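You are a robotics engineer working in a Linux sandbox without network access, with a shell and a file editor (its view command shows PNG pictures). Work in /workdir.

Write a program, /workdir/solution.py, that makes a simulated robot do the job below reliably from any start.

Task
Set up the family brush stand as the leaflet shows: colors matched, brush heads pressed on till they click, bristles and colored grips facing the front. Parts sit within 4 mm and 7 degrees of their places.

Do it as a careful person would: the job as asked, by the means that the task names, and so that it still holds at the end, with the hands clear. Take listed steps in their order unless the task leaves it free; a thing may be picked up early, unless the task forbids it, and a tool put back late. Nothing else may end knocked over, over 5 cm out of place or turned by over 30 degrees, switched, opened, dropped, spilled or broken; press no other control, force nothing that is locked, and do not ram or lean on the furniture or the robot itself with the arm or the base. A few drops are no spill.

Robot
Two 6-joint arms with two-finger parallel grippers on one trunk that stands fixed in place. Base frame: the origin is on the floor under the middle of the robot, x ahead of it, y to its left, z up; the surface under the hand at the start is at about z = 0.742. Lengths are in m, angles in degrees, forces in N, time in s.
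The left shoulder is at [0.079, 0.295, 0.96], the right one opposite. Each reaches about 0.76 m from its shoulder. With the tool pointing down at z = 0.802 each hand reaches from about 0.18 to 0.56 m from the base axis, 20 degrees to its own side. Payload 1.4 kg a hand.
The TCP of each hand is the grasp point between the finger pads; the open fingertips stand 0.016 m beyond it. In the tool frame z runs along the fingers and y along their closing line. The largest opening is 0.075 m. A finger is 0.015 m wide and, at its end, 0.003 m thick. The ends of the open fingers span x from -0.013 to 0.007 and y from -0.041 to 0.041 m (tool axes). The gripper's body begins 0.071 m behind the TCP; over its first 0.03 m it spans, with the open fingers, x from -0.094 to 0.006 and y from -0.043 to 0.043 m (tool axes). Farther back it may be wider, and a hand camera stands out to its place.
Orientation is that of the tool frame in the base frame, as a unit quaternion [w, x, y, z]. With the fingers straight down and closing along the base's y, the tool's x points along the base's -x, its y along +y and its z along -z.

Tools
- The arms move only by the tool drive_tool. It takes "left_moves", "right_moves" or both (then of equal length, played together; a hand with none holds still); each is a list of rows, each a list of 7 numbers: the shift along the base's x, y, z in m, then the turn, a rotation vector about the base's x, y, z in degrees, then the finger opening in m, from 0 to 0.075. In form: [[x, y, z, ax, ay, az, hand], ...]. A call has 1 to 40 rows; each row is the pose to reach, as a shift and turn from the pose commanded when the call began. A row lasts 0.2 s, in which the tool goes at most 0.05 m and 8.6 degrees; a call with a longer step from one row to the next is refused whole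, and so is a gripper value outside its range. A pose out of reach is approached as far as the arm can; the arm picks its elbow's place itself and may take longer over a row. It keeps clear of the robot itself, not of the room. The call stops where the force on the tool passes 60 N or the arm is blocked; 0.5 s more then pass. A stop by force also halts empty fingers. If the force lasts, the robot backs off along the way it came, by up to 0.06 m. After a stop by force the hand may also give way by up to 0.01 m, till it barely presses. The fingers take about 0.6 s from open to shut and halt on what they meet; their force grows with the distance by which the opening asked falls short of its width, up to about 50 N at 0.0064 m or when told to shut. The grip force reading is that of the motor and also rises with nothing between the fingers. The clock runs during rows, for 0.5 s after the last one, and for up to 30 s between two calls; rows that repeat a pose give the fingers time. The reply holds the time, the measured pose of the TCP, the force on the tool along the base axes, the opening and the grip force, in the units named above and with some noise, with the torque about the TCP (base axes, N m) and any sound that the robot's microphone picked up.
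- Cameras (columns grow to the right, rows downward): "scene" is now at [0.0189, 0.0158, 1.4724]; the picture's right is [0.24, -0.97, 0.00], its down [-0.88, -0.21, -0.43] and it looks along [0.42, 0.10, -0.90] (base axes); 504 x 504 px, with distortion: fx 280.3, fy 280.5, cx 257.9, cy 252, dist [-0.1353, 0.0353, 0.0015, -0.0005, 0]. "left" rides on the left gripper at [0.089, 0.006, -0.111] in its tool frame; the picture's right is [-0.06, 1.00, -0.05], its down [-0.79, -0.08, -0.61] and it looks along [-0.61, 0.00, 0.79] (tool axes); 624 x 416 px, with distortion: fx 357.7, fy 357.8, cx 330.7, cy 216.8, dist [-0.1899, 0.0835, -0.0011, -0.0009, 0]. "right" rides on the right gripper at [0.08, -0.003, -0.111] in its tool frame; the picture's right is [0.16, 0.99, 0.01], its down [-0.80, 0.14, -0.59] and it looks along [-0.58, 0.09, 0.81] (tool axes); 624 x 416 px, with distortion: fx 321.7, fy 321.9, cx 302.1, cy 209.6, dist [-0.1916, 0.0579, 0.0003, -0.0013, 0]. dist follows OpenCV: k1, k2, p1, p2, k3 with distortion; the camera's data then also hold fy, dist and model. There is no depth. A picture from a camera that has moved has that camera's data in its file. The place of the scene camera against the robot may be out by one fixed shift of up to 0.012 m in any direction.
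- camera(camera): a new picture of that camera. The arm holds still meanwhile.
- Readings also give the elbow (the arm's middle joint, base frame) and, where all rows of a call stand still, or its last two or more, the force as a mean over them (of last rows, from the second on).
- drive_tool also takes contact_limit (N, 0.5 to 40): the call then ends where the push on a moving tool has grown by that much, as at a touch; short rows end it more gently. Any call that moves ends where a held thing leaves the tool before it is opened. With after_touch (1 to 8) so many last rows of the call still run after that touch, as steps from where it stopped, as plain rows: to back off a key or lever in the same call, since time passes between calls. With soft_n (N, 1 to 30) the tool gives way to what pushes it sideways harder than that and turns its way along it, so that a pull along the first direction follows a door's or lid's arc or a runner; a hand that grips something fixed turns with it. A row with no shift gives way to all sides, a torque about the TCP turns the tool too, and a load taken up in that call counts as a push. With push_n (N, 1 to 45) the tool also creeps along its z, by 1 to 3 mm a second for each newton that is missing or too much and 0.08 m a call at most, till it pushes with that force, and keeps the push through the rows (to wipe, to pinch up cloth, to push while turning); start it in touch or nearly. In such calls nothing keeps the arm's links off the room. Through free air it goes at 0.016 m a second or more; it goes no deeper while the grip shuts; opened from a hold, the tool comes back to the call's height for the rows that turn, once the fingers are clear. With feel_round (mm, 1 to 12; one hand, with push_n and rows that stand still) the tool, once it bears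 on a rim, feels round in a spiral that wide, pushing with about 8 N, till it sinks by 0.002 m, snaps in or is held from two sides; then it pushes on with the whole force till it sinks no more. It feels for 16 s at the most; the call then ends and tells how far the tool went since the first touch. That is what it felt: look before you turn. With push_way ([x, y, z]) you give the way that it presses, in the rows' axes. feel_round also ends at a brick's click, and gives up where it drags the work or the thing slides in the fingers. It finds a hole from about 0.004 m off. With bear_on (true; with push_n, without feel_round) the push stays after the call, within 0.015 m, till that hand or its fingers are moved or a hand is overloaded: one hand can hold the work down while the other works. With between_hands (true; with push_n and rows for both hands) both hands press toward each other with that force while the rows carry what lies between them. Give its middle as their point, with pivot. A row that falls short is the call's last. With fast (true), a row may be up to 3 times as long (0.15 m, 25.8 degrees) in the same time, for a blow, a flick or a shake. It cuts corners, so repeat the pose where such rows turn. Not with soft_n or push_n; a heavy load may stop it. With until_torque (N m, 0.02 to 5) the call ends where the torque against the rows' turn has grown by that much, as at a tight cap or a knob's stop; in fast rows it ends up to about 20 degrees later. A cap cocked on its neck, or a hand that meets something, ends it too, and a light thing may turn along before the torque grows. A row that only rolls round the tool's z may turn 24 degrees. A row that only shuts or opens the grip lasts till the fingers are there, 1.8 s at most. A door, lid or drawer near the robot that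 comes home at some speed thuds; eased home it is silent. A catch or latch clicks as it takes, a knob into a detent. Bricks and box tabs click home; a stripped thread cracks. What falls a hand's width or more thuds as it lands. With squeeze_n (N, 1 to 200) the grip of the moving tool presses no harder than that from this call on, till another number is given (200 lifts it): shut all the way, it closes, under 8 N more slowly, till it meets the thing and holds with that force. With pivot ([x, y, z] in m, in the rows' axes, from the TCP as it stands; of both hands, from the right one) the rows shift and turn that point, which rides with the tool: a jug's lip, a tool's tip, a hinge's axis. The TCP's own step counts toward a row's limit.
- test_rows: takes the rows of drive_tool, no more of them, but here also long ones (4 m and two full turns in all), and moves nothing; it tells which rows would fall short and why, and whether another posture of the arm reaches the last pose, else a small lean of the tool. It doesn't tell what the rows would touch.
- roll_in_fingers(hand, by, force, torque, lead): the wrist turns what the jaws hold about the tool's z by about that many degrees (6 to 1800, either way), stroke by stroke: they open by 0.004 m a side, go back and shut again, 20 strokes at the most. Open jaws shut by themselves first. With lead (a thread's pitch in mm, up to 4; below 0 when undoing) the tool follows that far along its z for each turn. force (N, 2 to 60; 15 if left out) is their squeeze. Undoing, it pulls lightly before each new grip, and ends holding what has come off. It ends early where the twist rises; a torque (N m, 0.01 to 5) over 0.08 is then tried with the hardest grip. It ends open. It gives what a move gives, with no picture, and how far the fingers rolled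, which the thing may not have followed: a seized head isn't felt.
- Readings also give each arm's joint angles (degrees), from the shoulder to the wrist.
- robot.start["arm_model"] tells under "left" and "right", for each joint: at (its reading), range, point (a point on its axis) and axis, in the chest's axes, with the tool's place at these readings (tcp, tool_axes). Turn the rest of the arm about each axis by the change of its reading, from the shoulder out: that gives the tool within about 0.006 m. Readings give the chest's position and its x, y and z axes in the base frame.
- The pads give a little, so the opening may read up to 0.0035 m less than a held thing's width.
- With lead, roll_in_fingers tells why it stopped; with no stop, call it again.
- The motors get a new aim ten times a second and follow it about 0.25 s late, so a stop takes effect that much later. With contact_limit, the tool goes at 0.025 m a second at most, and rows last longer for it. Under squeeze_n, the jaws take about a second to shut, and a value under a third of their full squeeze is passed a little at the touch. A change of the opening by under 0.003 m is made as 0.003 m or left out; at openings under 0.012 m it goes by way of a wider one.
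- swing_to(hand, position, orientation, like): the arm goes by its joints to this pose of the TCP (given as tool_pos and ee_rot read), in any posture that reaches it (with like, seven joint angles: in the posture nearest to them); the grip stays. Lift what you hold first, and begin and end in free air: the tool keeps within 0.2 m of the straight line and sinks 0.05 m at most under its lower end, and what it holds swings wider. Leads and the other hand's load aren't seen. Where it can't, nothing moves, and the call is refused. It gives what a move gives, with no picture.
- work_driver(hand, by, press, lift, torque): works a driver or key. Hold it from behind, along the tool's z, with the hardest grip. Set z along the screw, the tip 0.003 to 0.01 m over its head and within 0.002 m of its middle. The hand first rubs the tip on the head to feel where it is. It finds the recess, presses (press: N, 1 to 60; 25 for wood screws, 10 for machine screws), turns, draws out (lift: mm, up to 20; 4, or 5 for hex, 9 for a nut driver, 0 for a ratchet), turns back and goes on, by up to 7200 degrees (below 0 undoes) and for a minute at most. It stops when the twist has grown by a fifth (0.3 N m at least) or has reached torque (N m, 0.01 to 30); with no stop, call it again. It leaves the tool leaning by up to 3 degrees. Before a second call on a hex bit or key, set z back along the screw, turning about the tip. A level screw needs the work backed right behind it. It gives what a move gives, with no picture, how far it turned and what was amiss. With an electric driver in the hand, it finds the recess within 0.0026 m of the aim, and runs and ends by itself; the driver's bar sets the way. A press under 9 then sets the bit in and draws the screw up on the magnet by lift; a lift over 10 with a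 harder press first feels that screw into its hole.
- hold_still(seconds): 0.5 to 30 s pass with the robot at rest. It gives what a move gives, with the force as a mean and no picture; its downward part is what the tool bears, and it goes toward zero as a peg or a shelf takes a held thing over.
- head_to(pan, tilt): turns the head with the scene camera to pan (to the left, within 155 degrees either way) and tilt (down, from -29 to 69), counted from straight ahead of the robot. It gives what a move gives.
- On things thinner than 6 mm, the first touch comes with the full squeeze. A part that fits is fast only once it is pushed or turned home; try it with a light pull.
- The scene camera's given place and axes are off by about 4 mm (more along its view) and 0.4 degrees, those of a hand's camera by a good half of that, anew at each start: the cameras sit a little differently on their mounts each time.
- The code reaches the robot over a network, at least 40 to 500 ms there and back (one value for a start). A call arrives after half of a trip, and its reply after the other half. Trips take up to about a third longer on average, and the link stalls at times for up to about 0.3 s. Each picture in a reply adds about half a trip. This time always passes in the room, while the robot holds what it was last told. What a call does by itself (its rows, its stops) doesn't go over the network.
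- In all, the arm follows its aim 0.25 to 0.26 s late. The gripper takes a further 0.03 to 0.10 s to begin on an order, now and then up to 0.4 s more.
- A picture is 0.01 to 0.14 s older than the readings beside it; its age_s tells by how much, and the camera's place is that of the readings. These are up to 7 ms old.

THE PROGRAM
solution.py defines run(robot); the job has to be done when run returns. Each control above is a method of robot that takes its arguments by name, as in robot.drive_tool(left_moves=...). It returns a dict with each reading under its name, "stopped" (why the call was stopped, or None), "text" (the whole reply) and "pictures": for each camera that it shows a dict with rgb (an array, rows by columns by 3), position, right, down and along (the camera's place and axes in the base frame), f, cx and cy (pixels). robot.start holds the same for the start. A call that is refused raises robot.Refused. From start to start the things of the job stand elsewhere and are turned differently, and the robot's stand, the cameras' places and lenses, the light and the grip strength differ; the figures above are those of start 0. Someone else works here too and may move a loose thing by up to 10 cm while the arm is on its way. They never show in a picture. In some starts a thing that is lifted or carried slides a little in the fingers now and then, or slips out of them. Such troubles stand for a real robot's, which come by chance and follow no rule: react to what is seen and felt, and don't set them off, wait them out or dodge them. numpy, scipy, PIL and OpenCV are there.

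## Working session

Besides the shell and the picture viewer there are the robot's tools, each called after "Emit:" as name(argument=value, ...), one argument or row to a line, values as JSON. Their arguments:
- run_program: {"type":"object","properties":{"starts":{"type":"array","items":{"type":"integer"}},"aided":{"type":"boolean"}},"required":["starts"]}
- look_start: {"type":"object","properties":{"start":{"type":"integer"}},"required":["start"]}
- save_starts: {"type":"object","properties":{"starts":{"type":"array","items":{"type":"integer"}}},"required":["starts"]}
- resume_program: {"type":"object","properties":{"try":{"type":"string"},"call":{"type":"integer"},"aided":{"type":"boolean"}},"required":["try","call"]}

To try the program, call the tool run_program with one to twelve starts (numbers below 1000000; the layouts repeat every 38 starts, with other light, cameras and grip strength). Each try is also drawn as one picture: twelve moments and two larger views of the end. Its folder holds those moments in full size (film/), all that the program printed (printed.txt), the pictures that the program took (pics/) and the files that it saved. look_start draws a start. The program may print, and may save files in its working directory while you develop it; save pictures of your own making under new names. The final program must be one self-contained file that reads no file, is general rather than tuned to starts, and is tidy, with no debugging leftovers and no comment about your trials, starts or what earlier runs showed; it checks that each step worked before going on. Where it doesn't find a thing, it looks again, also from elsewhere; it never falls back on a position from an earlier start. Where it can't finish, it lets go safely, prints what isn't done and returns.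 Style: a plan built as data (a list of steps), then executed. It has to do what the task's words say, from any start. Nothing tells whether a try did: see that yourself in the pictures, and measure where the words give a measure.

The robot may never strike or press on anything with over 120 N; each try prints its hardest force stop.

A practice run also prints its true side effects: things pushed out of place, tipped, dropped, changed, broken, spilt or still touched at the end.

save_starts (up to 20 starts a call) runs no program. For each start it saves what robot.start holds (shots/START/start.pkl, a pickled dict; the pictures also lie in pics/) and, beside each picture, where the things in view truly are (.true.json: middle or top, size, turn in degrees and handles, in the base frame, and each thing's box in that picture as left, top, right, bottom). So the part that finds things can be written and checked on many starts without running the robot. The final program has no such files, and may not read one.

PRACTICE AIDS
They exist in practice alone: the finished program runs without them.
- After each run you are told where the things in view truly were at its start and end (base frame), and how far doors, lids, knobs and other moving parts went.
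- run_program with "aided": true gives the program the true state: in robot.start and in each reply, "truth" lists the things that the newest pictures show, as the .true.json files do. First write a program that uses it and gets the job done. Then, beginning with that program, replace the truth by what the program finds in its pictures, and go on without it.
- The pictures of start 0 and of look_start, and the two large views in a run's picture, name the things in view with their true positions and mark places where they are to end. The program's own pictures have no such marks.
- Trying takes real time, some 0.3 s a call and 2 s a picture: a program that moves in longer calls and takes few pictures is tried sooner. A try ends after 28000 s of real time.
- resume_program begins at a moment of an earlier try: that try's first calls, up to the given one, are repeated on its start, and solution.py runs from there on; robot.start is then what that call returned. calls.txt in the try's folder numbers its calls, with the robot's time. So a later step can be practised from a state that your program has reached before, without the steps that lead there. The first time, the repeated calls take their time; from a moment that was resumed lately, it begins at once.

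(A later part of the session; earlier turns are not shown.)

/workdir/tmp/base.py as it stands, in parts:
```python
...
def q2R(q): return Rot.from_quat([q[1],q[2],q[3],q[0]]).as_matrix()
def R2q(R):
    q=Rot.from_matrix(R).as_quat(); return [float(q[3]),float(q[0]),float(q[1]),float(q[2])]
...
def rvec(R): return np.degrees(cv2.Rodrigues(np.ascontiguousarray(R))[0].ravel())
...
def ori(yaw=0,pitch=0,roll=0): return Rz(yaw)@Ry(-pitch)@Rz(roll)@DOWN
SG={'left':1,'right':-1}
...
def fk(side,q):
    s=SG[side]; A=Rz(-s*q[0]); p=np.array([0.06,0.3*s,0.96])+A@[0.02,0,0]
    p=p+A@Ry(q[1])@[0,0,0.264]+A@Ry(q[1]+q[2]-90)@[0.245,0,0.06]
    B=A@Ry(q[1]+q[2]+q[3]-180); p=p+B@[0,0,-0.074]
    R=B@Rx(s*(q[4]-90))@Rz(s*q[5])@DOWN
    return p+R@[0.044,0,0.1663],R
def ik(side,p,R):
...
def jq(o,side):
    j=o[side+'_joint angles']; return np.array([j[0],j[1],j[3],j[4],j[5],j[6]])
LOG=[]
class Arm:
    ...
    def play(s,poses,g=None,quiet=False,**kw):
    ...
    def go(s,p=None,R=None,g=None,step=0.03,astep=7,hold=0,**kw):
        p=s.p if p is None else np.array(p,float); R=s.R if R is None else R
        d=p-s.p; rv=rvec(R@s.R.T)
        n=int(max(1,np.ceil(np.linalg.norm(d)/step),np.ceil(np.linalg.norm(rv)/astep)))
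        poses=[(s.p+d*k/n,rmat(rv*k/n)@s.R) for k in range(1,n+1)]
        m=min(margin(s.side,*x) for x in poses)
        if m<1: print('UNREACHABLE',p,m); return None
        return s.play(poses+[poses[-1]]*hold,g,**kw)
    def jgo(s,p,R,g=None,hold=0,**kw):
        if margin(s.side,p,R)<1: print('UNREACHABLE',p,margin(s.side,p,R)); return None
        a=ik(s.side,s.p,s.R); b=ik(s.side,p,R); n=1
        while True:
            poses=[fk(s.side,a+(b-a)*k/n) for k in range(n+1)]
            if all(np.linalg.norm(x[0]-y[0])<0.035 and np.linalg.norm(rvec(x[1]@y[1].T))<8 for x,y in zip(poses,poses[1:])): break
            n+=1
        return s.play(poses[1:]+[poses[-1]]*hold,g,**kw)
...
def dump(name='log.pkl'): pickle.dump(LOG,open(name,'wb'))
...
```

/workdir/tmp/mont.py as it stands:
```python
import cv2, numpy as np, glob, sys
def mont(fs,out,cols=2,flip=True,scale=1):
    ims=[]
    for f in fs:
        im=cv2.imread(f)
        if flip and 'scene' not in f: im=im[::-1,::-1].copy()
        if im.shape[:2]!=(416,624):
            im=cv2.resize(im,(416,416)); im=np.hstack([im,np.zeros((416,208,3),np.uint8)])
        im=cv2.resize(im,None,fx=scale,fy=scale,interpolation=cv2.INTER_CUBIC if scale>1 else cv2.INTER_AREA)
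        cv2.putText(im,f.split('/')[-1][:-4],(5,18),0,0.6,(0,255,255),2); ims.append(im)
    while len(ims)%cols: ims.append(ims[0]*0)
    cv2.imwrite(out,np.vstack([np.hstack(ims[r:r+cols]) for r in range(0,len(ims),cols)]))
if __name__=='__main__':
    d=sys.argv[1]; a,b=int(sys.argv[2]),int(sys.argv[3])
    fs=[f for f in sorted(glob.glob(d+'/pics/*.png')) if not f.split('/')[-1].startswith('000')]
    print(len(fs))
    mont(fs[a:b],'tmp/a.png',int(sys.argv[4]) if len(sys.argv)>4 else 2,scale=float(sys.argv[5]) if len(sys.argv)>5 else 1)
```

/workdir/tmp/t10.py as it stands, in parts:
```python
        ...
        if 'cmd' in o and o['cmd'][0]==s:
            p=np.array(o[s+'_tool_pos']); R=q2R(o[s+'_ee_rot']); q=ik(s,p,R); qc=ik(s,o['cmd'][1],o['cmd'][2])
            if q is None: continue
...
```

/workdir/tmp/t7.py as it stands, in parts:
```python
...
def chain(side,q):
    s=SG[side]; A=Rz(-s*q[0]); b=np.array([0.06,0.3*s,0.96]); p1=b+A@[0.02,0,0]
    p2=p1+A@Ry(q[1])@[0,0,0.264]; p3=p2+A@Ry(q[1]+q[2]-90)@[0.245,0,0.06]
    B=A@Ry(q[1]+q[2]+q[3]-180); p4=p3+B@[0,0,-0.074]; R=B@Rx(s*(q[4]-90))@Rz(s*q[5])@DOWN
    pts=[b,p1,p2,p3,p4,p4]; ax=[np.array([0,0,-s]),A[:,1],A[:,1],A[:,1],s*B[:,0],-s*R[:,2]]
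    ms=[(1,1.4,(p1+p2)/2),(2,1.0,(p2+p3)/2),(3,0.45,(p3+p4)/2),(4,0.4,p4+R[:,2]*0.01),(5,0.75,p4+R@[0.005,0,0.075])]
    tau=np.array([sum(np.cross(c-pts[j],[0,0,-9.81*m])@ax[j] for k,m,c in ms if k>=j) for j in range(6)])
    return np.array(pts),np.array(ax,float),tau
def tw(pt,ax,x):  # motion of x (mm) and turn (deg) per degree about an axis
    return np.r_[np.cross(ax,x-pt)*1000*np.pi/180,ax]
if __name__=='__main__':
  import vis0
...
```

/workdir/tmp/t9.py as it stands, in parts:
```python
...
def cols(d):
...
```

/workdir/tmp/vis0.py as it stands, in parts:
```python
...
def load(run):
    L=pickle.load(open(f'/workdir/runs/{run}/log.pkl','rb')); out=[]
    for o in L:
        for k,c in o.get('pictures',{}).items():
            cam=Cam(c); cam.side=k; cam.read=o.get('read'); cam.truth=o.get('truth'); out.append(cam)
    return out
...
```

```bash
cd /workdir; sed -n '/^pitch 0/,$p' runs/007_start0/out.txt | cut -c1-260; python3 tmp/mont.py runs/007_start0 0 9 3 1
```

```text
pitch 0
37 left cmd [0.36 0.09 0.8 ] err [-3.4  3.2  3.3] rerr [0.7 0.  0.4] qerr [ 0.1  -0.86  0.75  0.54  0.58  0.55] F [-1.9, 0.7, 0.2] gap 0.0 38.9 stop None 
38 left cmd [0.36 0.09 0.74] err [ 4.6 -3.  18.9] rerr [-0.  -1.2  0.2] qerr [ 0.23 -2.38 -0.97  2.36  0.68  0.42] F [-0.4, -0.8, 5.1] gap 0.0 38.5 stop stopped in row 3 (left hand): the force on the tool changed by as much as was asked; the commanded pose now
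.159, 0.965, -0.031]
right_force: [0.0, -0.7, -0.6]
right_ft_torque: [-0.02, 0.0, 0.02]
right_finger_gap: 0.0751
right_finger_force: 0.1
right_joint angles: [-27.0, -12.5, 0.0, 107.4, 61.3, 86.3, -7.5]
right_elbow: [0.0271, -0.283, 1.2181]
left joints allow a turn about the tool's z of: [120.0, -120.0]
chest position: [0.0001, 0.0, 0.96]
chest axes: [[1.0, 0.0, 0.0001], [0.0, 1.0, 0.0], [-0.0001, 0.0, 1.0]]
head pan, tilt: [10.0, 59.9]
stopped in row 3 (left hand): the force on the tool changed by as much as was asked; the commanded pose now lies on the row's line, as far along as the tool got
39 left cmd [0.3646 0.087  0.7549] err [ 0.2 -0.2  3.7] rerr [-0.  -0.1 -0. ] qerr [ 0.02 -0.52 -0.06  0.47  0.04  0.02] F [-1.1, -0.9, 5.0] gap 0.0 38.9 stop None 
      [0.12, -0.78, 4.67] [-0.07, -0.02, -0.02]
40 left cmd [0.3646 0.087  0.7509] err [ 0.3 -0.3  7.5] rerr [-0.  -0.1 -0. ] qerr [ 0.02 -0.99 -0.22  1.11  0.04  0.02] F [-1.2, 0.2, 4.4] gap 0.0 38.8 stop None 
      [0.11, -0.34, 4.91] [0.01, 0.0, 0.01]
41 left cmd [0.3646 0.087  0.7469] err [ 0.3 -0.3 10.9] rerr [-0.  -0.1 -0. ] qerr [ 0.02 -1.45 -0.31  1.64  0.04  0.02] F [-1.5, 0.1, 4.8] gap 0.0 38.3 stop None 
      [-0.75, 0.18, 5.36] [0.0, 0.01, 0.01]
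42 left cmd [0.3646 0.087  0.7429] err [ 0.2 -0.3 14.6] rerr [-0.  -0.1 -0. ] qerr [ 0.03 -1.96 -0.36  2.21  0.04  0.03] F [-1.4, 0.7, 5.7] gap 0.0 38.6 stop None 
      [-1.21, 0.66, 5.91] [-0.01, -0.03, 0.0]
43 left cmd [0.3646 0.087  0.7389] err [ 0.  -0.4 18.4] rerr [-0.  -0.1 -0. ] qerr [ 0.06 -2.5  -0.39  2.79  0.04  0.06] F [-1.2, 0.5, 6.1] gap 0.0 38.9 stop None 
      [-0.96, 0.74, 6.64] [-0.03, 0.02, -0.03]
44 left cmd [0.3646 0.087  0.7349] err [-0.1 -0.4 22.1] rerr [-0.  -0.1 -0. ] qerr [ 0.07 -3.03 -0.42  3.34  0.04  0.07] F [-1.5, 1.9, 9.1] gap 0.0 38.5 stop None 
      [-1.09, 1.2, 9.0] [-0.01, 0.01, 0.01]
45 left cmd [0.3646 0.087  0.7309] err [ 0.1 -0.2 25.7] rerr [-0.  -0.1 -0. ] qerr [ 0.03 -3.53 -0.47  3.89  0.04  0.03] F [-1.0, 1.4, 10.6] gap 0.0 39.0 stop None 
      [-1.26, 0.91, 11.16] [-0.01, 0.0, 0.01]
46 left cmd [0.3646 0.087  0.7269] err [ 0.  -0.3 29.4] rerr [-0.  -0.1 -0. ] qerr [ 0.05 -4.07 -0.48  4.44  0.04  0.05] F [-2.6, 1.6, 14.3] gap 0.0 38.6 stop None 
      [-1.82, 1.8, 13.39] [-0.05, -0.03, 0.05]
47 left cmd [0.3646 0.087  0.7229] err [ 0.1 -0.5 33.1] rerr [0.  0.1 0. ] qerr [ 0.03 -4.39 -0.87  5.37 -0.03  0.04] F [-1.8, 1.0, 16.8] gap 0.0 38.4 stop None 
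      [-1.95, 1.79, 15.99] [-0.02, -0.05, -0.01]
48 left cmd [0.3646 0.087  0.7189] err [ 0.1 -0.6 36.7] rerr [0.2 0.2 0. ] qerr [ 0.08 -4.79 -1.09  6.13  0.04  0.08] F [-1.8, 2.8, 17.9] gap 0.0 38.7 stop None 
      [-2.39, 1.94, 17.87] [-0.08, -0.05, 0.03]
49 left cmd [0.3646 0.087  0.7229] err [ 0.1 -0.6 33.1] rerr [0.2 0.2 0. ] qerr [ 0.08 -4.26 -1.1   5.6   0.04  0.08] F [-1.9, 1.5, 18.5] gap 0.0 38.5 stop None 
      [-1.81, 1.42, 17.39] [-0.08, -0.09, -0.04]
50 left cmd [0.3646 0.087  0.7269] err [ 0.2 -0.6 29.4] rerr [0.2 0.2 0. ] qerr [ 0.07 -3.7  -1.11  5.07  0.04  0.07] F [-1.2, 0.5, 15.5] gap 0.0 38.5 stop None 
      [-1.37, 0.93, 15.93] [-0.06, -0.05, 0.0]
51 left cmd [0.3646 0.087  0.7309] err [-0.1 -0.5 25.8] rerr [0.2 0.2 0. ] qerr [ 0.08 -3.24 -0.99  4.48  0.04  0.08] F [-1.4, 0.4, 15.6] gap 0.0 39.0 stop None 
      [-1.23, 0.11, 14.77] [-0.04, -0.05, 0.0]
52 left cmd [0.3646 0.087  0.7349] err [ 0.  -0.5 22.1] rerr [0.2 0.2 0. ] qerr [ 0.07 -2.7  -0.98  3.93  0.04  0.07] F [-0.6, -0.2, 13.9] gap 0.0 38.5 stop None 
      [-1.05, 0.08, 14.3] [-0.03, -0.08, -0.01]
53 left cmd [0.3646 0.087  0.7389] err [ 0.  -0.5 18.5] rerr [0.2 0.2 0. ] qerr [ 0.07 -2.2  -0.93  3.38  0.04  0.07] F [-0.1, 0.1, 12.8] gap 0.0 38.4 stop None 
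      [-0.62, -0.07, 13.06] [-0.04, 0.0, 0.0]
54 left cmd [0.3646 0.087  0.7429] err [ 0.1 -0.5 14.9] rerr [0.2 0.2 0. ] qerr [ 0.06 -1.69 -0.89  2.84  0.04  0.07] F [-0.3, -0.1, 11.1] gap 0.0 38.8 stop None 
      [-0.46, -0.1, 10.89] [-0.01, -0.05, -0.01]
55 left cmd [0.3646 0.087  0.7469] err [ 0.3 -0.3 11.2] rerr [0.2 0.2 0. ] qerr [ 0.03 -1.18 -0.83  2.26  0.04  0.03] F [-0.4, -0.5, 9.7] gap 0.0 38.5 stop None 
      [-0.04, -0.48, 9.18] [-0.04, -0.04, -0.01]
56 left cmd [0.3646 0.087  0.7509] err [ 0.5 -0.1  7.5] rerr [0.2 0.2 0. ] qerr [-0.01 -0.68 -0.75  1.68  0.04 -0.01] F [0.9, -1.2, 7.6] gap 0.0 38.6 stop None 
      [0.61, -1.04, 7.23] [-0.03, -0.01, 0.01]
57 left cmd [0.3646 0.087  0.7549] err [ 0.6 -0.4  3.7] rerr [0.2 0.2 0. ] qerr [ 0.01 -0.14 -0.73  1.12  0.04  0.01] F [-0.8, -1.0, 5.1] gap 0.0 38.6 stop None 
      [0.08, -0.48, 6.27] [-0.04, -0.05, 0.0]
58 left cmd [0.3646 0.087  0.8049] err [ -1.7   1.4 -12.4] rerr [0.4 0.4 0. ] qerr [ 0.01  1.35  0.91 -1.76  0.08  0.01] F [0.4, -1.0, -0.1] gap 0.0 38.2 stop None 
pitch 30
59 left cmd [0.36 0.09 0.8 ] err [-1.9  1.1 -6.3] rerr [0.9 1.  0.5] qerr [ 0.19  1.3  -0.51  0.53  0.48  0.48] F [1.6, -0.4, -0.1] gap 0.0 38.4 stop None 
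60 left cmd [0.36 0.09 0.74] err [ 2.3 -2.5 27.5] rerr [-0.1 -0.6  0.3] qerr [ 0.33 -5.29 -0.94  5.72  0.6   0.44] F [-2.6, 0.7, 5.1] gap 0.0 39.2 stop stopped in row 3 (left hand): the force on the tool changed by as much as was asked; the commanded pose now 
158, 0.965, -0.031]
right_force: [1.1, -0.3, -0.1]
right_ft_torque: [-0.01, 0.01, 0.01]
right_finger_gap: 0.0751
right_finger_force: 0.0
right_joint angles: [-26.9, -12.5, 0.0, 107.4, 61.3, 86.3, -7.5]
right_elbow: [0.0271, -0.283, 1.2181]
left joints allow a turn about the tool's z of: [120.0, -120.0]
chest position: [0.0001, 0.0, 0.96]
chest axes: [[1.0, 0.0, 0.0001], [0.0, 1.0, 0.0], [-0.0001, 0.0, 1.0]]
head pan, tilt: [10.0, 59.9]
stopped in row 3 (left hand): the force on the tool changed by as much as was asked; the commanded pose now lies on the row's line, as far along as the tool got
61 left cmd [0.3623 0.0875 0.7635] err [-0.1 -0.1  3.7] rerr [0. 0. 0.] qerr [ 0.02 -0.73 -0.12  0.85  0.01  0.02] F [-0.2, 1.5, 6.1] gap 0.0 38.0 stop None 
      [-2.01, 0.69, 6.07] [0.04, 0.04, 0.01]
62 left cmd [0.3623 0.0875 0.7595] err [-0.2 -0.1  7.3] rerr [0. 0. 0.] qerr [ 0.03 -1.46 -0.2   1.67  0.02  0.03] F [-3.6, 1.4, 6.6] gap 0.0 38.5 stop None 
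      [-2.25, 1.26, 6.21] [0.05, -0.01, 0.01]
63 left cmd [0.3623 0.0875 0.7555] err [-0.3 -0.1 10.9] rerr [0. 0. 0.] qerr [ 0.05 -2.2  -0.27  2.48  0.02  0.04] F [-3.1, 3.0, 8.9] gap 0.0 38.2 stop None 
      [-2.87, 2.45, 9.14] [0.04, 0.07, 0.03]
64 left cmd [0.3623 0.0875 0.7515] err [-0.5  0.1 14.4] rerr [0. 0. 0.] qerr [ 0.04 -2.96 -0.27  3.24  0.02  0.03] F [-4.8, 3.3, 13.3] gap 0.0 38.3 stop None 
      [-4.56, 3.9, 13.85] [0.09, 0.14, 0.01]
65 left cmd [0.3623 0.0875 0.7475] err [-0.5  0.1 18. ] rerr [0. 0. 0.] qerr [ 0.04 -3.71 -0.33  4.04  0.02  0.03] F [-6.1, 4.7, 17.9] gap 0.0 38.6 stop None 
      [-6.07, 4.71, 17.71] [0.1, 0.15, 0.02]
66 left cmd [0.3623 0.0875 0.7435] err [-0.4  0.1 21.6] rerr [0. 0. 0.] qerr [ 0.03 -4.45 -0.4   4.85  0.01  0.02] F [-7.5, 5.6, 23.6] gap 0.0 38.8 stop None 
      [-7.36, 5.23, 22.89] [0.09, 0.14, -0.03]
67 left cmd [0.3623 0.0875 0.7395] err [-0.4  0.1 25.2] rerr [0. 0. 0.] qerr [ 0.03 -5.22 -0.43  5.64  0.01  0.02] F [-9.1, 7.0, 26.0] gap 0.0 39.2 stop None 
      [-8.71, 6.49, 26.47] [0.12, 0.23, -0.01]
68 left cmd [0.3623 0.0875 0.7355] err [-0.6  0.  28.4] rerr [ 0.   0.1 -0. ] qerr [ 0.04 -5.89 -0.51  6.51 -0.01  0.05] F [-10.9, 7.5, 31.1] gap 0.0 38.7 stop None 
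      [-10.53, 7.74, 31.51] [0.19, 0.24, 0.04]
69 left cmd [0.3623 0.0875 0.7315] err [-2.1  1.4 29.2] rerr [0.2 0.4 0.1] qerr [-0.   -6.3  -0.3   7.08  0.    0.15] F [-11.8, 9.0, 33.6] gap 0.0 38.9 stop None 
      [-11.3, 8.48, 33.4] [0.17, 0.21, 0.0]
70 left cmd [0.3623 0.0875 0.7275] err [-2.1  1.4 32.7] rerr [0.4 0.5 0.2] qerr [ 0.04 -7.03 -0.43  8.07  0.1   0.16] F [-12.9, 9.1, 36.5] gap 0.0 38.4 stop None 
      [-12.4, 8.63, 36.03] [0.2, 0.3, 0.03]
71 left cmd [0.3623 0.0875 0.7315] err [-2.1  1.2 29.2] rerr [0.2 0.4 0. ] qerr [ 0.02 -6.28 -0.34  7.11 -0.01  0.07] F [-12.6, 9.3, 34.7] gap 0.0 38.8 stop None 
      [-12.9, 8.68, 35.24] [0.18, 0.24, -0.02]
72 left cmd [0.3623 0.0875 0.7355] err [-0.3  0.2 28.7] rerr [0. 0. 0.] qerr [ 0.   -5.96 -0.44  6.41  0.    0.  ] F [-11.8, 7.9, 34.2] gap 0.0 38.7 stop None 
      [-12.5, 8.2, 34.27] [0.15, 0.23, -0.01]
73 left cmd [0.3623 0.0875 0.7395] err [-0.3  0.2 25.1] rerr [0. 0. 0.] qerr [ 0.   -5.19 -0.43  5.62  0.    0.  ] F [-11.6, 7.6, 31.0] gap 0.0 38.9 stop None 
      [-12.19, 6.97, 31.52] [0.14, 0.19, -0.02]
74 left cmd [0.3623 0.0875 0.7435] err [-0.2  0.4 21.7] rerr [-0.   0.   0.1] qerr [-0.04 -4.48 -0.39  4.86  0.01  0.07] F [-10.5, 7.0, 27.4] gap 0.0 38.7 stop None 
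      [-10.23, 6.67, 28.03] [0.16, 0.16, -0.01]
75 left cmd [0.3623 0.0875 0.7475] err [-0.3  0.2 18.2] rerr [0. 0. 0.] qerr [ 0.   -3.73 -0.37  4.1   0.    0.  ] F [-8.5, 5.2, 23.3] gap 0.0 38.8 stop None 
      [-8.35, 5.38, 23.2] [0.11, 0.16, 0.02]
76 left cmd [0.3623 0.0875 0.7515] err [-0.1  0.3 14.4] rerr [-0.   0.   0.1] qerr [-0.03 -2.93 -0.32  3.24  0.01  0.08] F [-6.2, 4.0, 18.8] gap 0.0 38.5 stop None 
      [-7.14, 4.36, 19.84] [0.08, 0.08, 0.0]
77 left cmd [0.3623 0.0875 0.7555] err [-0.2  0.1 10.8] rerr [0. 0. 0.] qerr [ 0.01 -2.19 -0.26  2.45  0.    0.01] F [-5.2, 3.7, 16.4] gap 0.0 38.7 stop None 
      [-5.93, 3.36, 16.64] [0.09, 0.08, 0.02]
78 left cmd [0.3623 0.0875 0.7595] err [-0.2 -0.1  7.3] rerr [0. 0. 0.] qerr [ 0.03 -1.46 -0.2   1.67  0.02  0.03] F [-4.6, 3.0, 11.7] gap 0.0 38.1 stop None 
      [-4.69, 2.65, 12.88] [0.08, 0.06, 0.0]
79 left cmd [0.3623 0.0875 0.7635] err [-0.2 -0.1  3.7] rerr [0. 0. 0.] qerr [ 0.03 -0.74 -0.1   0.84  0.02  0.03] F [-3.1, 1.7, 9.6] gap 0.0 39.3 stop None 
      [-3.11, 1.74, 9.05] [0.05, 0.04, 0.06]
80 left cmd [0.3623 0.0875 0.8135] err [ 1.8 -0.6 -5.8] rerr [-0.6 -0.7  0. ] qerr [-0.14  0.86  0.99 -2.76 -0.14 -0.06] F [-0.8, 0.0, 0.4] gap 0.0 38.2 stop None 
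15
```

View /workdir/tmp/a.png

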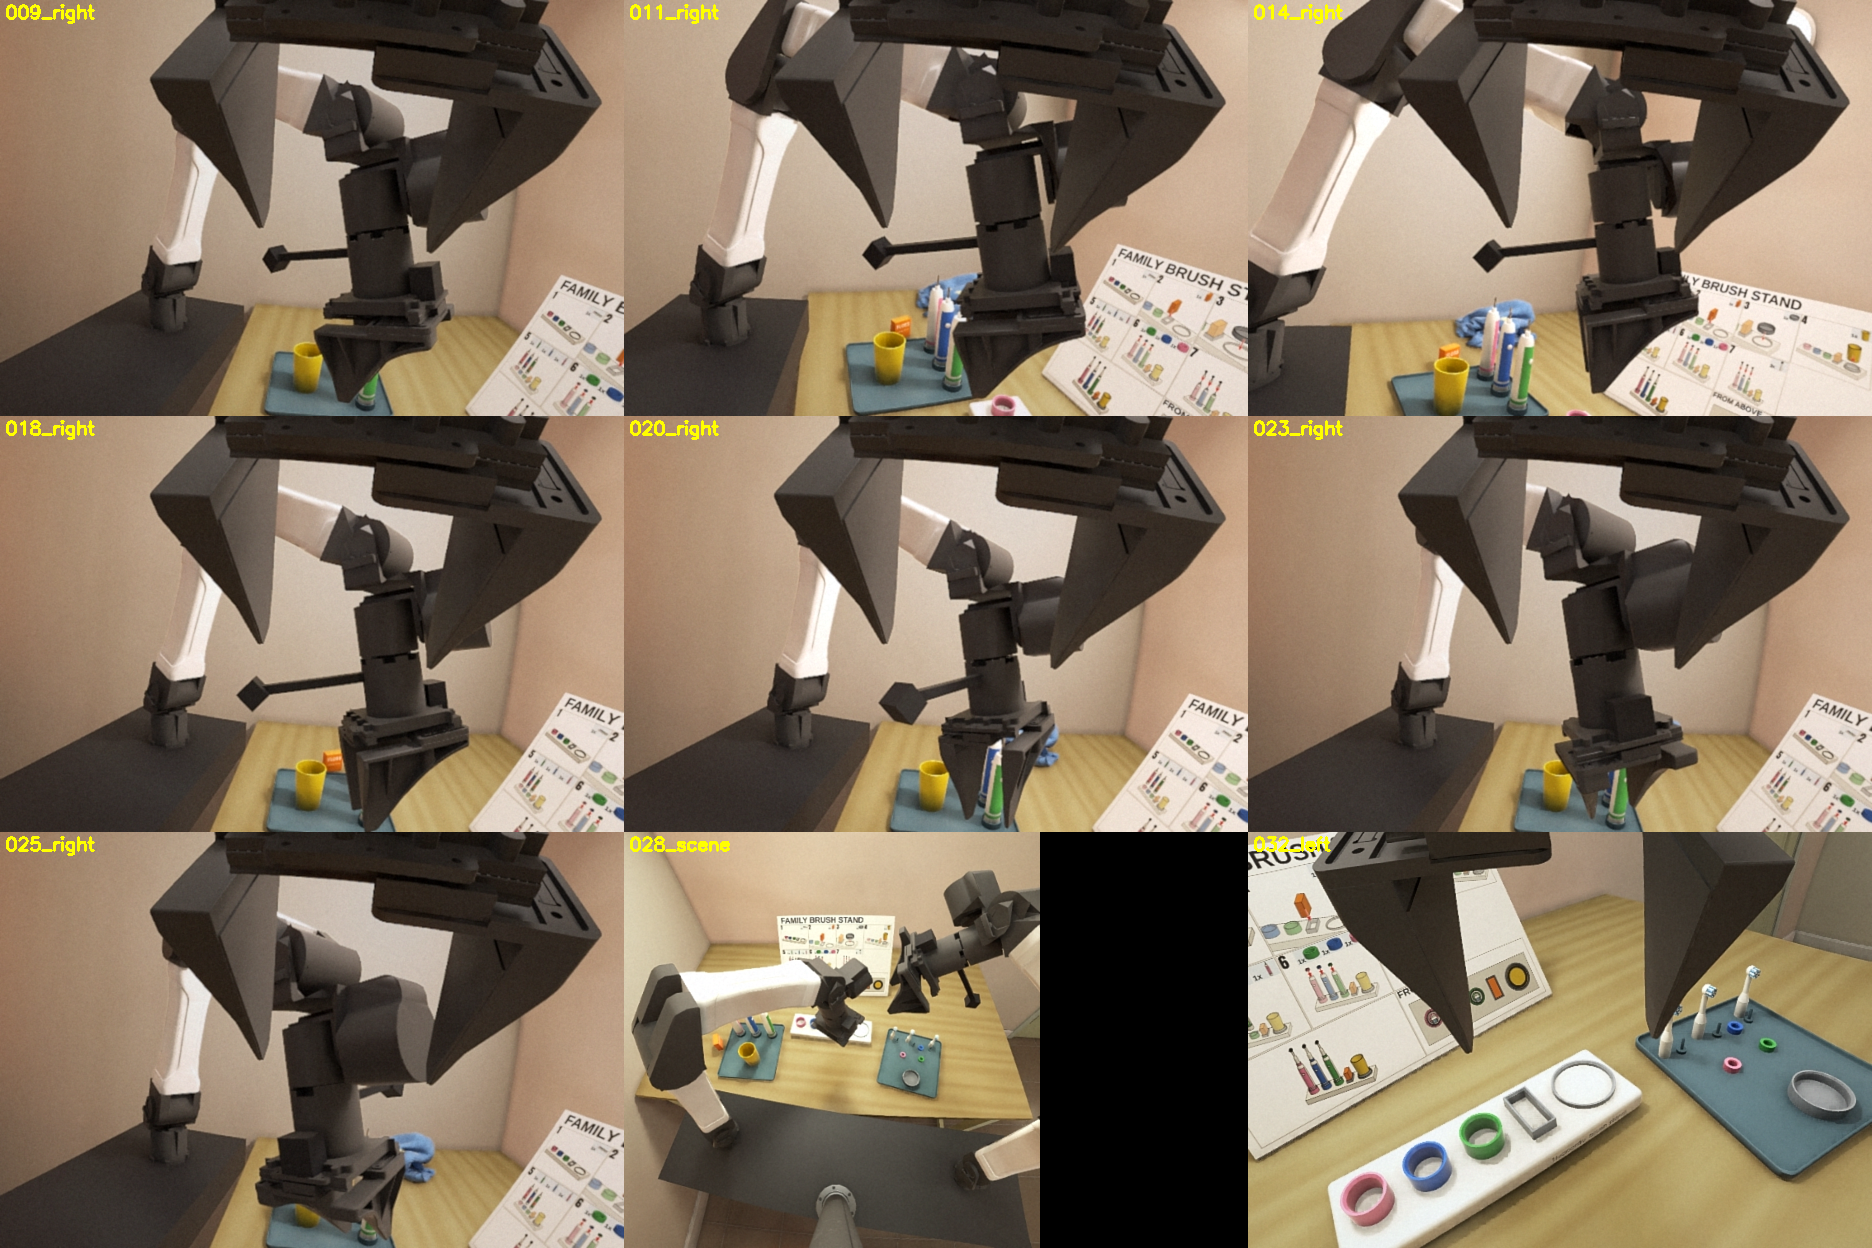

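```bash
cd /workdir; cat > tmp/e2.py <<'E'
import sys
def run(robot):
    sys.stdout=open('out.txt','w')
    A={s:Arm(robot,s) for s in SG}; L,Rr=A['left'],A['right']
    for s in SG:
        A[s].go(A[s].p+[0,0,max(0,0.99-A[s].p[2])],ori(0,10))
        A[s].jgo([0.3,0.42*SG[s],1.02],ori(20*SG[s],25))
    for s,p,R in (('left',[0.5,0.12,0.96],ori(-30,40)),('right',[0.5,-0.3,0.9],ori(20,20))):
        a=A[s]; a.jgo(p,R,hold=3); q0=ik(s,a.p,a.R); b=np.array([0.4,1,1,1,0.7,0.7])
        for t in list(np.arange(0,2.6,0.1))+list(np.arange(2.6,-1,-0.1))+list(np.arange(-1,4,0.4))+list(np.arange(4,-1,-0.4))+[2,2,2,2,-1,-1,-1,2,2]:
            a.play([fk(s,q0+t*b)]*2); LOG[-1]['t']=t
        o=robot.swing_to(hand=s,position=[float(v) for v in p],orientation=R2q(R)); print(o['text'])
        a.p=np.array(p); a.R=R; a.last=o
        a.go(a.p+[0,0,0.03],hold=3); a.go(a.p-[0,0,0.03],hold=3)
        a.jgo([0.3,0.42*SG[s],1.02],ori(20*SG[s],25))
    dump(); sys.stdout.flush()
E
cat tmp/base.py tmp/e2.py > solution.py
```

```text
(no output)
```

Emit:
run_program(
  starts=[0,5],
)

```text
start 0: the program crashed; ended at 121 s after 94 calls; force stops 0; side effects: none; picture: runs/008_start0/film.png
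truly, at the start (base frame, m): family brush stand middle [0.48, 0.104, 0.763], turned -88.0 degrees; pink toothbrush handle middle [0.41, 0.433, 0.83], turned 68.0 degrees; pink ring middle [0.416, -0.157, 0.75], turned 30.0 degrees; blue toothbrush handle middle [0.417, 0.373, 0.83], turned 4.0 degrees; blue ring middle [0.455, -0.221, 0.75], turned 125.0 degrees; green toothbrush handle middle [0.423, 0.314, 0.83], turned 24.0 degrees; green ring middle [0.41, -0.222, 0.75], turned -144.0 degrees; floss box middle [0.35, 0.494, 0.765], turned -61.0 degrees; gray drip saucer middle [0.332, -0.185, 0.753], turned -151.0 degrees; yellow rinsing cup middle [0.312, 0.346, 0.786], turned 98.0 degrees; brush head middle [0.478, -0.116, 0.783], turned -92.0 degrees; brush head middle [0.476, -0.174, 0.783], turned -89.0 degrees; brush head middle [0.469, -0.257, 0.783], turned -103.0 degrees; handle tray middle [0.352, 0.366, 0.75], turned -84.0 degrees; brush head tray middle [0.399, -0.187, 0.754], turned -98.0 degrees; toothbrush leaflet middle [0.739, 0.13, 0.874], turned -80.0 degrees
truly, at the end (base frame, m): family brush stand middle [0.48, 0.104, 0.763], turned -88.0 degrees; pink toothbrush handle middle [0.41, 0.433, 0.83], turned 68.0 degrees; pink ring middle [0.416, -0.157, 0.75], turned 30.0 degrees; blue toothbrush handle middle [0.417, 0.373, 0.83], turned 4.0 degrees; blue ring middle [0.455, -0.221, 0.75], turned 125.0 degrees; green toothbrush handle middle [0.423, 0.314, 0.83], turned 24.0 degrees; green ring middle [0.41, -0.222, 0.75], turned -144.0 degrees; floss box middle [0.35, 0.494, 0.765], turned -61.0 degrees; gray drip saucer middle [0.332, -0.185, 0.753], turned -151.0 degrees; yellow rinsing cup middle [0.312, 0.346, 0.786], turned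 98.0 degrees; brush head middle [0.478, -0.116, 0.783], turned -92.0 degrees; brush head middle [0.476, -0.174, 0.783], turned -89.0 degrees; brush head middle [0.469, -0.257, 0.783], turned -103.0 degrees; toothbrush leaflet middle [0.739, 0.13, 0.874], turned -80.0 degrees; handle tray middle [0.352, 0.366, 0.75], turned -84.0 degrees; brush head tray middle [0.399, -0.187, 0.754], turned -98.0 degrees
Traceback (most recent call last):
  File "solution.py", line 102, in run
    a.play([fk(s,q0+t*b)]*2); LOG[-1]['t']=t
    ~~~~~~^^^^^^^^^^^^^^^^^^
  File "solution.py", line 54, in play
    out=s.r.drive_tool(**{s.side+'_moves':rows},**kw)
Refused: row 1 steps farther than a row can; nothing moved

start 5: the program crashed; ended at 96 s after 94 calls; force stops 0; side effects: none; picture: runs/008_start5/film.png
truly, at the start (base frame, m): family brush stand middle [0.409, 0.081, 0.763], turned 128.0 degrees; pink toothbrush handle middle [0.328, 0.445, 0.83], turned -156.0 degrees; pink ring middle [0.47, -0.307, 0.746], turned -94.0 degrees; blue toothbrush handle middle [0.36, 0.329, 0.83], turned -179.0 degrees; blue ring middle [0.383, -0.133, 0.75], turned 139.0 degrees; green toothbrush handle middle [0.344, 0.387, 0.83], turned 79.0 degrees; green ring middle [0.362, -0.202, 0.75], turned -52.0 degrees; floss box middle [0.223, 0.492, 0.765], turned 17.0 degrees; gray drip saucer middle [0.321, -0.172, 0.754], turned -99.0 degrees; yellow rinsing cup middle [0.236, 0.34, 0.787], turned 173.0 degrees; brush head middle [0.432, -0.124, 0.787], turned -87.0 degrees; brush head middle [0.425, -0.211, 0.783], turned -68.0 degrees; brush head middle [0.44, -0.257, 0.783], turned -89.0 degrees; brush head tray middle [0.372, -0.186, 0.754], turned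 -87.0 degrees; handle tray middle [0.281, 0.37, 0.75], turned -75.0 degrees; toothbrush leaflet middle [0.696, 0.148, 0.875], turned -67.0 degrees
truly, at the end (base frame, m): family brush stand middle [0.409, 0.081, 0.763], turned 128.0 degrees; pink toothbrush handle middle [0.328, 0.445, 0.83], turned -156.0 degrees; pink ring middle [0.47, -0.307, 0.746], turned -94.0 degrees; blue toothbrush handle middle [0.36, 0.329, 0.83], turned -179.0 degrees; blue ring middle [0.383, -0.133, 0.75], turned 139.0 degrees; green toothbrush handle middle [0.344, 0.387, 0.83], turned 79.0 degrees; green ring middle [0.362, -0.202, 0.75], turned -52.0 degrees; gray drip saucer middle [0.321, -0.172, 0.754], turned -99.0 degrees; yellow rinsing cup middle [0.236, 0.34, 0.787], turned 173.0 degrees; brush head middle [0.432, -0.124, 0.787], turned -87.0 degrees; brush head middle [0.425, -0.211, 0.783], turned -68.0 degrees; brush head middle [0.44, -0.257, 0.783], turned -89.0 degrees; toothbrush leaflet middle [0.696, 0.148, 0.875], turned -67.0 degrees; brush head tray middle [0.372, -0.186, 0.754], turned -87.0 degrees; handle tray middle [0.281, 0.37, 0.75], turned -75.0 degrees
Traceback (most recent call last):
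  File "solution.py", line 102, in run
    a.play([fk(s,q0+t*b)]*2); LOG[-1]['t']=t
    ~~~~~~^^^^^^^^^^^^^^^^^^
  File "solution.py", line 54, in play
    out=s.r.drive_tool(**{s.side+'_moves':rows},**kw)
Refused: row 1 steps farther than a row can; nothing moved
```

```bash
cd /workdir; sed -i 's/+\[2,2,2,2,-1,-1,-1,2,2\]/+[1,1,1,3,3,3,1,-1,-1,-1,1,1]/' tmp/e2.py; cat tmp/base.py tmp/e2.py > solution.py
```

```text
(no output)
```

Emit:
run_program(
  starts=[0],
  aided=true,
)

```text
start 0: the program ran to its end; ended at 280 s after 214 calls; force stops 0; side effects: none; picture: runs/009_start0/film.png
truly, at the start (base frame, m): family brush stand middle [0.48, 0.104, 0.763], turned -88.0 degrees; pink toothbrush handle middle [0.41, 0.433, 0.83], turned 68.0 degrees; pink ring middle [0.416, -0.157, 0.75], turned 30.0 degrees; blue toothbrush handle middle [0.417, 0.373, 0.83], turned 4.0 degrees; blue ring middle [0.455, -0.221, 0.75], turned 125.0 degrees; green toothbrush handle middle [0.423, 0.314, 0.83], turned 24.0 degrees; green ring middle [0.41, -0.222, 0.75], turned -144.0 degrees; floss box middle [0.35, 0.494, 0.765], turned -61.0 degrees; gray drip saucer middle [0.332, -0.185, 0.753], turned -151.0 degrees; yellow rinsing cup middle [0.312, 0.346, 0.786], turned 98.0 degrees; brush head middle [0.478, -0.116, 0.783], turned -92.0 degrees; brush head middle [0.476, -0.174, 0.783], turned -89.0 degrees; brush head middle [0.469, -0.257, 0.783], turned -103.0 degrees; handle tray middle [0.352, 0.366, 0.75], turned -84.0 degrees; brush head tray middle [0.399, -0.187, 0.754], turned -98.0 degrees; toothbrush leaflet middle [0.739, 0.13, 0.874], turned -80.0 degrees
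truly, at the end (base frame, m): family brush stand middle [0.48, 0.104, 0.763], turned -88.0 degrees; pink toothbrush handle middle [0.41, 0.433, 0.83], turned 68.0 degrees; pink ring middle [0.416, -0.157, 0.75], turned 30.0 degrees; blue toothbrush handle middle [0.417, 0.373, 0.83], turned 4.0 degrees; blue ring middle [0.455, -0.221, 0.75], turned 125.0 degrees; green toothbrush handle middle [0.423, 0.314, 0.83], turned 24.0 degrees; green ring middle [0.41, -0.222, 0.75], turned -144.0 degrees; floss box middle [0.35, 0.494, 0.765], turned -61.0 degrees; gray drip saucer middle [0.332, -0.185, 0.753], turned -151.0 degrees; yellow rinsing cup middle [0.312, 0.346, 0.786], turned 98.0 degrees; brush head middle [0.478, -0.116, 0.783], turned -92.0 degrees; brush head middle [0.476, -0.174, 0.783], turned -89.0 degrees; brush head middle [0.469, -0.257, 0.783], turned -103.0 degrees; handle tray middle [0.352, 0.366, 0.75], turned -84.0 degrees; brush head tray middle [0.399, -0.187, 0.754], turned -98.0 degrees; blue pajama top middle [0.516, 0.641, 0.771], its own corners (two of the hem, then the upper outer ends) [[0.54, 0.653, 0.754], [0.516, 0.659, 0.743], [0.445, 0.72, 0.743], [0.556, 0.545, 0.757]], the middle of its top edge [0.468, 0.616, 0.743], 22% lying open
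```

```bash
cd /workdir/tmp; grep -A8 -E '^time_s' ../runs/009_start0/out.txt | head -8 | cut -c1-200; grep -v -E '^[0-9]+ (left|right)|^(left|right)_' ../runs/009_start0/out.txt | head; tail -4 ../runs/009_start0/out.txt | cut -c1-200; cat > t11.py <<'E'
from t7 import *
import matplotlib; matplotlib.use('Agg'); import matplotlib.pyplot as plt
def fuse(o,s):
    q=jq(o,s).astype(float); q0=q.copy()
    Rc=np.array(o['chest axes']).T; pc=np.array(o['chest position'])
    loc=lambda p:np.array(p)
    for it in range(2):
        pts,ax,_=chain(s,q); p,R=fk(s,q); J=np.array([tw(a,b,p) for a,b in zip(pts,ax)]).T
        Je=np.array([tw(a,b,pts[2]) for a,b in zip(pts,ax)]).T[:3]; Je[:,2:]=0
        A=np.vstack([np.eye(6)/0.035,J[:3]/0.1,J[3:]/0.05,Je/0.1]); b=np.r_[(q0-q)/0.035,(loc(o[s+'_tool_pos'])-p)*1e4,rvec(q2R(o[s+'_ee_rot'])@R.T)/0.05,(loc(o[s+'_elbow'])-pts[2])*1e4]
        q=q+np.linalg.lstsq(A,b,rcond=None)[0]
    return q,b
if __name__=='__main__':
  L=pickle.load(open('/workdir/runs/009_start0/log.pkl','rb'))
  fig,axs=plt.subplots(6,2,figsize=(16,13))
  for k,s in enumerate(SG):
    O=[o for o in L if 't' in o and o['cmd'][0]==s]
    F=[fuse(o,s) for o in O]; Q=np.array([f[0] for f in F]); C=np.array([ik(s,o['cmd'][1],o['cmd'][2]) for o in O])
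    print(np.mean([f[1] for f in F],0).round(1)); print(np.std([f[1] for f in F],0).round(1))
    for j in range(6): axs[j,k].plot(C[:,j]-C[0,j],'.-'); axs[j,k].plot(Q[:,j]-C[0,j],'.-'); axs[j,k].plot(C[:,j]-Q[:,j],'.-'); axs[j,k].grid()
  plt.tight_layout(); plt.savefig('a.png',dpi=90)
E
python3 t11.py
```

```text
time_s: 136.8
left_tool_pos: [0.4986, 0.1203, 0.9574]
left_ee_rot: [0.327, 0.243, 0.909, -0.087]
left_force: [0.0, 0.0, 0.5]
left_ft_torque: [0.01, -0.01, 0.02]
left_finger_gap: 0.0751
left_finger_force: 0.1
left_joint angles: [20.9, 19.2, 0.0, 93.3, 28.4, 84.3, -7.0]
time_s: 136.8
chest position: [0.0002, 0.0, 0.96]
chest axes: [[1.0, 0.0, 0.0], [0.0, 1.0, 0.0], [0.0, 0.0, 1.0]]
head pan, tilt: [13.7, 64.6]
time_s: 273.7
chest position: [0.0002, 0.0, 0.96]
chest axes: [[1.0, 0.0, 0.0], [0.0, 1.0, 0.0], [0.0, 0.0, 1.0]]
head pan, tilt: [13.7, 64.6]
head pan, tilt: [13.7, 64.6]
210 right cmd [ 0.5  -0.3   0.93] err [ -2.7  -0.4 -10.7] rerr [-0.1  1.4 -0.2] qerr [-0.    0.96  0.77 -0.36  0.18  0.16] F [-0.8, 0.2, -0.9] gap 0.0751 0.0 stop None 
211 right cmd [ 0.5 -0.3  0.9] err [ 0.8 -0.4  4.6] rerr [-0.   0.2 -0.2] qerr [-0.04  0.2  -1.41  1.41  0.08  0.17] F [0.9, -0.1, 0.5] gap 0.0751 0.1 stop None 
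212 right cmd [ 0.3  -0.42  1.02] err [10.4 -0.8  4.4] rerr [-0.4 -1.3  1.6] qerr [ 0.58  1.04 -1.46 -0.85 -0.65 -0.79] F [1.3, -0.4, 0.7] gap 0.0751 0.1 stop None Traceback (most recent call last):
  File "/workdir/tmp/t11.py", line 2, in <module>
    import matplotlib; matplotlib.use('Agg'); import matplotlib.pyplot as plt
    ^^^^^^^^^^^^^^^^^
ModuleNotFoundError: No module named 'matplotlib'
```

View /workdir/tmp/a.png

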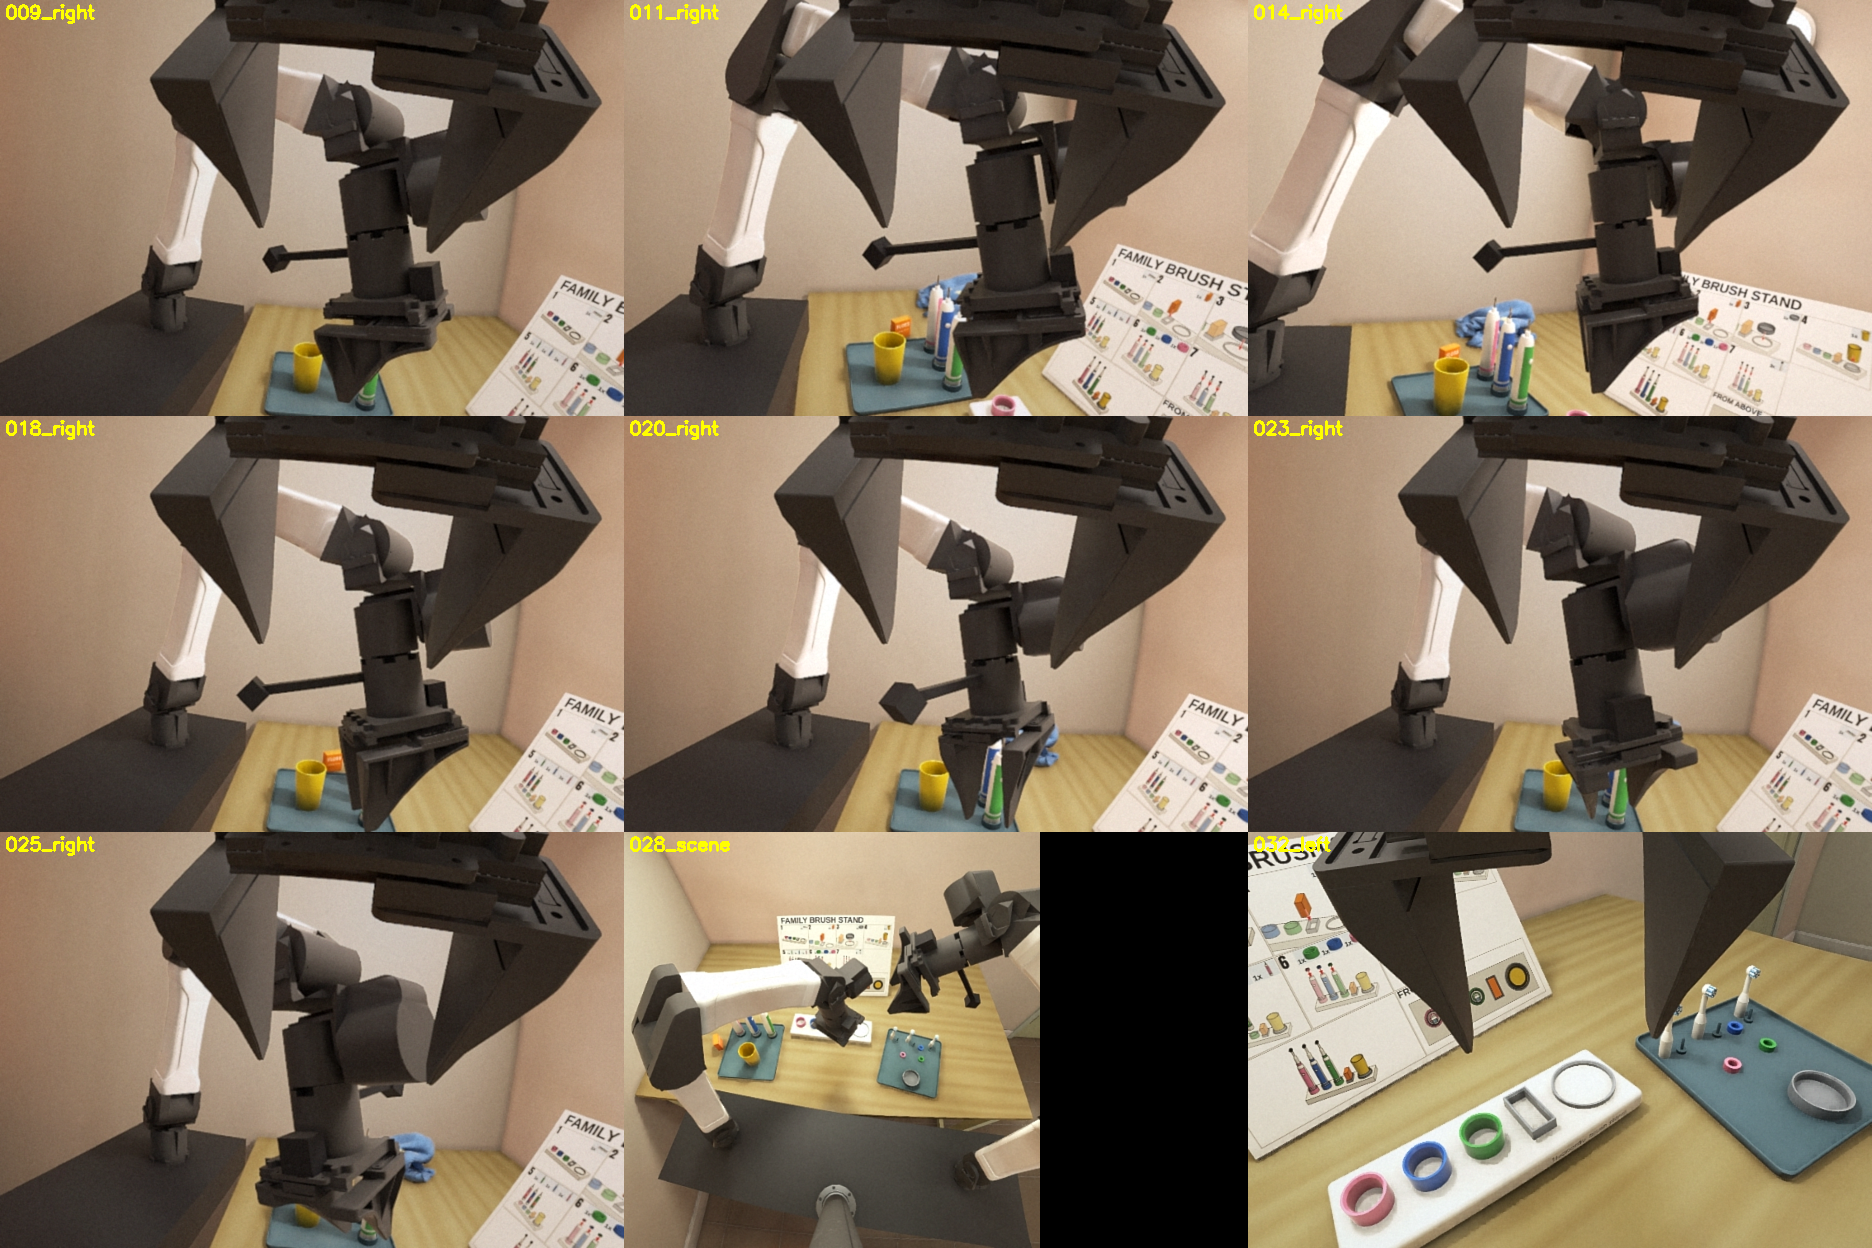

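```bash
cd /workdir/tmp; cat > plot.py <<'E'
import numpy as np, cv2
def plot(series,w=700,h=170,title=''):
    im=np.full((h,w,3),255,np.uint8); lo=min(np.min(s) for s in series); hi=max(np.max(s) for s in series); hi+=1e-9
    Y=lambda v:(h-8-(v-lo)/(hi-lo)*(h-16))
    st=10**np.floor(np.log10((hi-lo)/2))
    for g in np.arange(np.ceil(lo/st),hi/st)*st:
        cv2.line(im,(0,int(Y(g))),(w,int(Y(g))),(220,220,220)); cv2.putText(im,f'{g:.3g}',(0,int(Y(g))),0,0.35,(0,0,0))
    for s,c in zip(series,[(200,0,0),(0,0,220),(0,140,0),(160,0,160),(0,140,200)]):
        p=np.c_[30+np.arange(len(s))*(w-35)/len(s),Y(np.asarray(s))].astype(np.int32); cv2.polylines(im,[p],False,c,1,cv2.LINE_AA)
        for x in p: cv2.circle(im,tuple(int(v) for v in x),2,c,-1)
    cv2.putText(im,title,(w-100,14),0,0.5,(0,0,0)); return im
E
python3 - <<'E'
s=open('t11.py').read()
s=s.replace("import matplotlib; matplotlib.use('Agg'); import matplotlib.pyplot as plt","from plot import plot")
s=s.replace("  fig,axs=plt.subplots(6,2,figsize=(16,13))","  cols=[]")
s=s[:s.index("    for j in range(6): axs")]+"    cols.append(np.vstack([plot([C[:,j]-C[0,j],Q[:,j]-C[0,j],C[:,j]-Q[:,j]],title=s+str(j)) for j in range(6)]))\n  cv2.imwrite('a.png',np.hstack(cols))\n"
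open('t11.py','w').write(s)
E
python3 t11.py
```

```text
[-0.1 -0.2  0.1  0.1 -0.2 -0.1  0.1  0.2  0.  -0.2  0.   0.2 -0.4 -1.1 -0.4]
[0.8 1.1 0.8 0.7 0.6 0.5 0.8 0.6 0.8 0.7 0.8 0.8 1.8 2.5 2.8]
[-0.1  0.1 -0.1  0.2 -0.2 -0.1  0.1 -0.4 -0.2  0.3  0.  -0.2 -0.4  1.2  0.2]
[1.  1.1 0.8 0.7 0.8 0.6 0.6 0.8 0.8 0.8 0.9 0.7 1.8 2.6 2.9]
```

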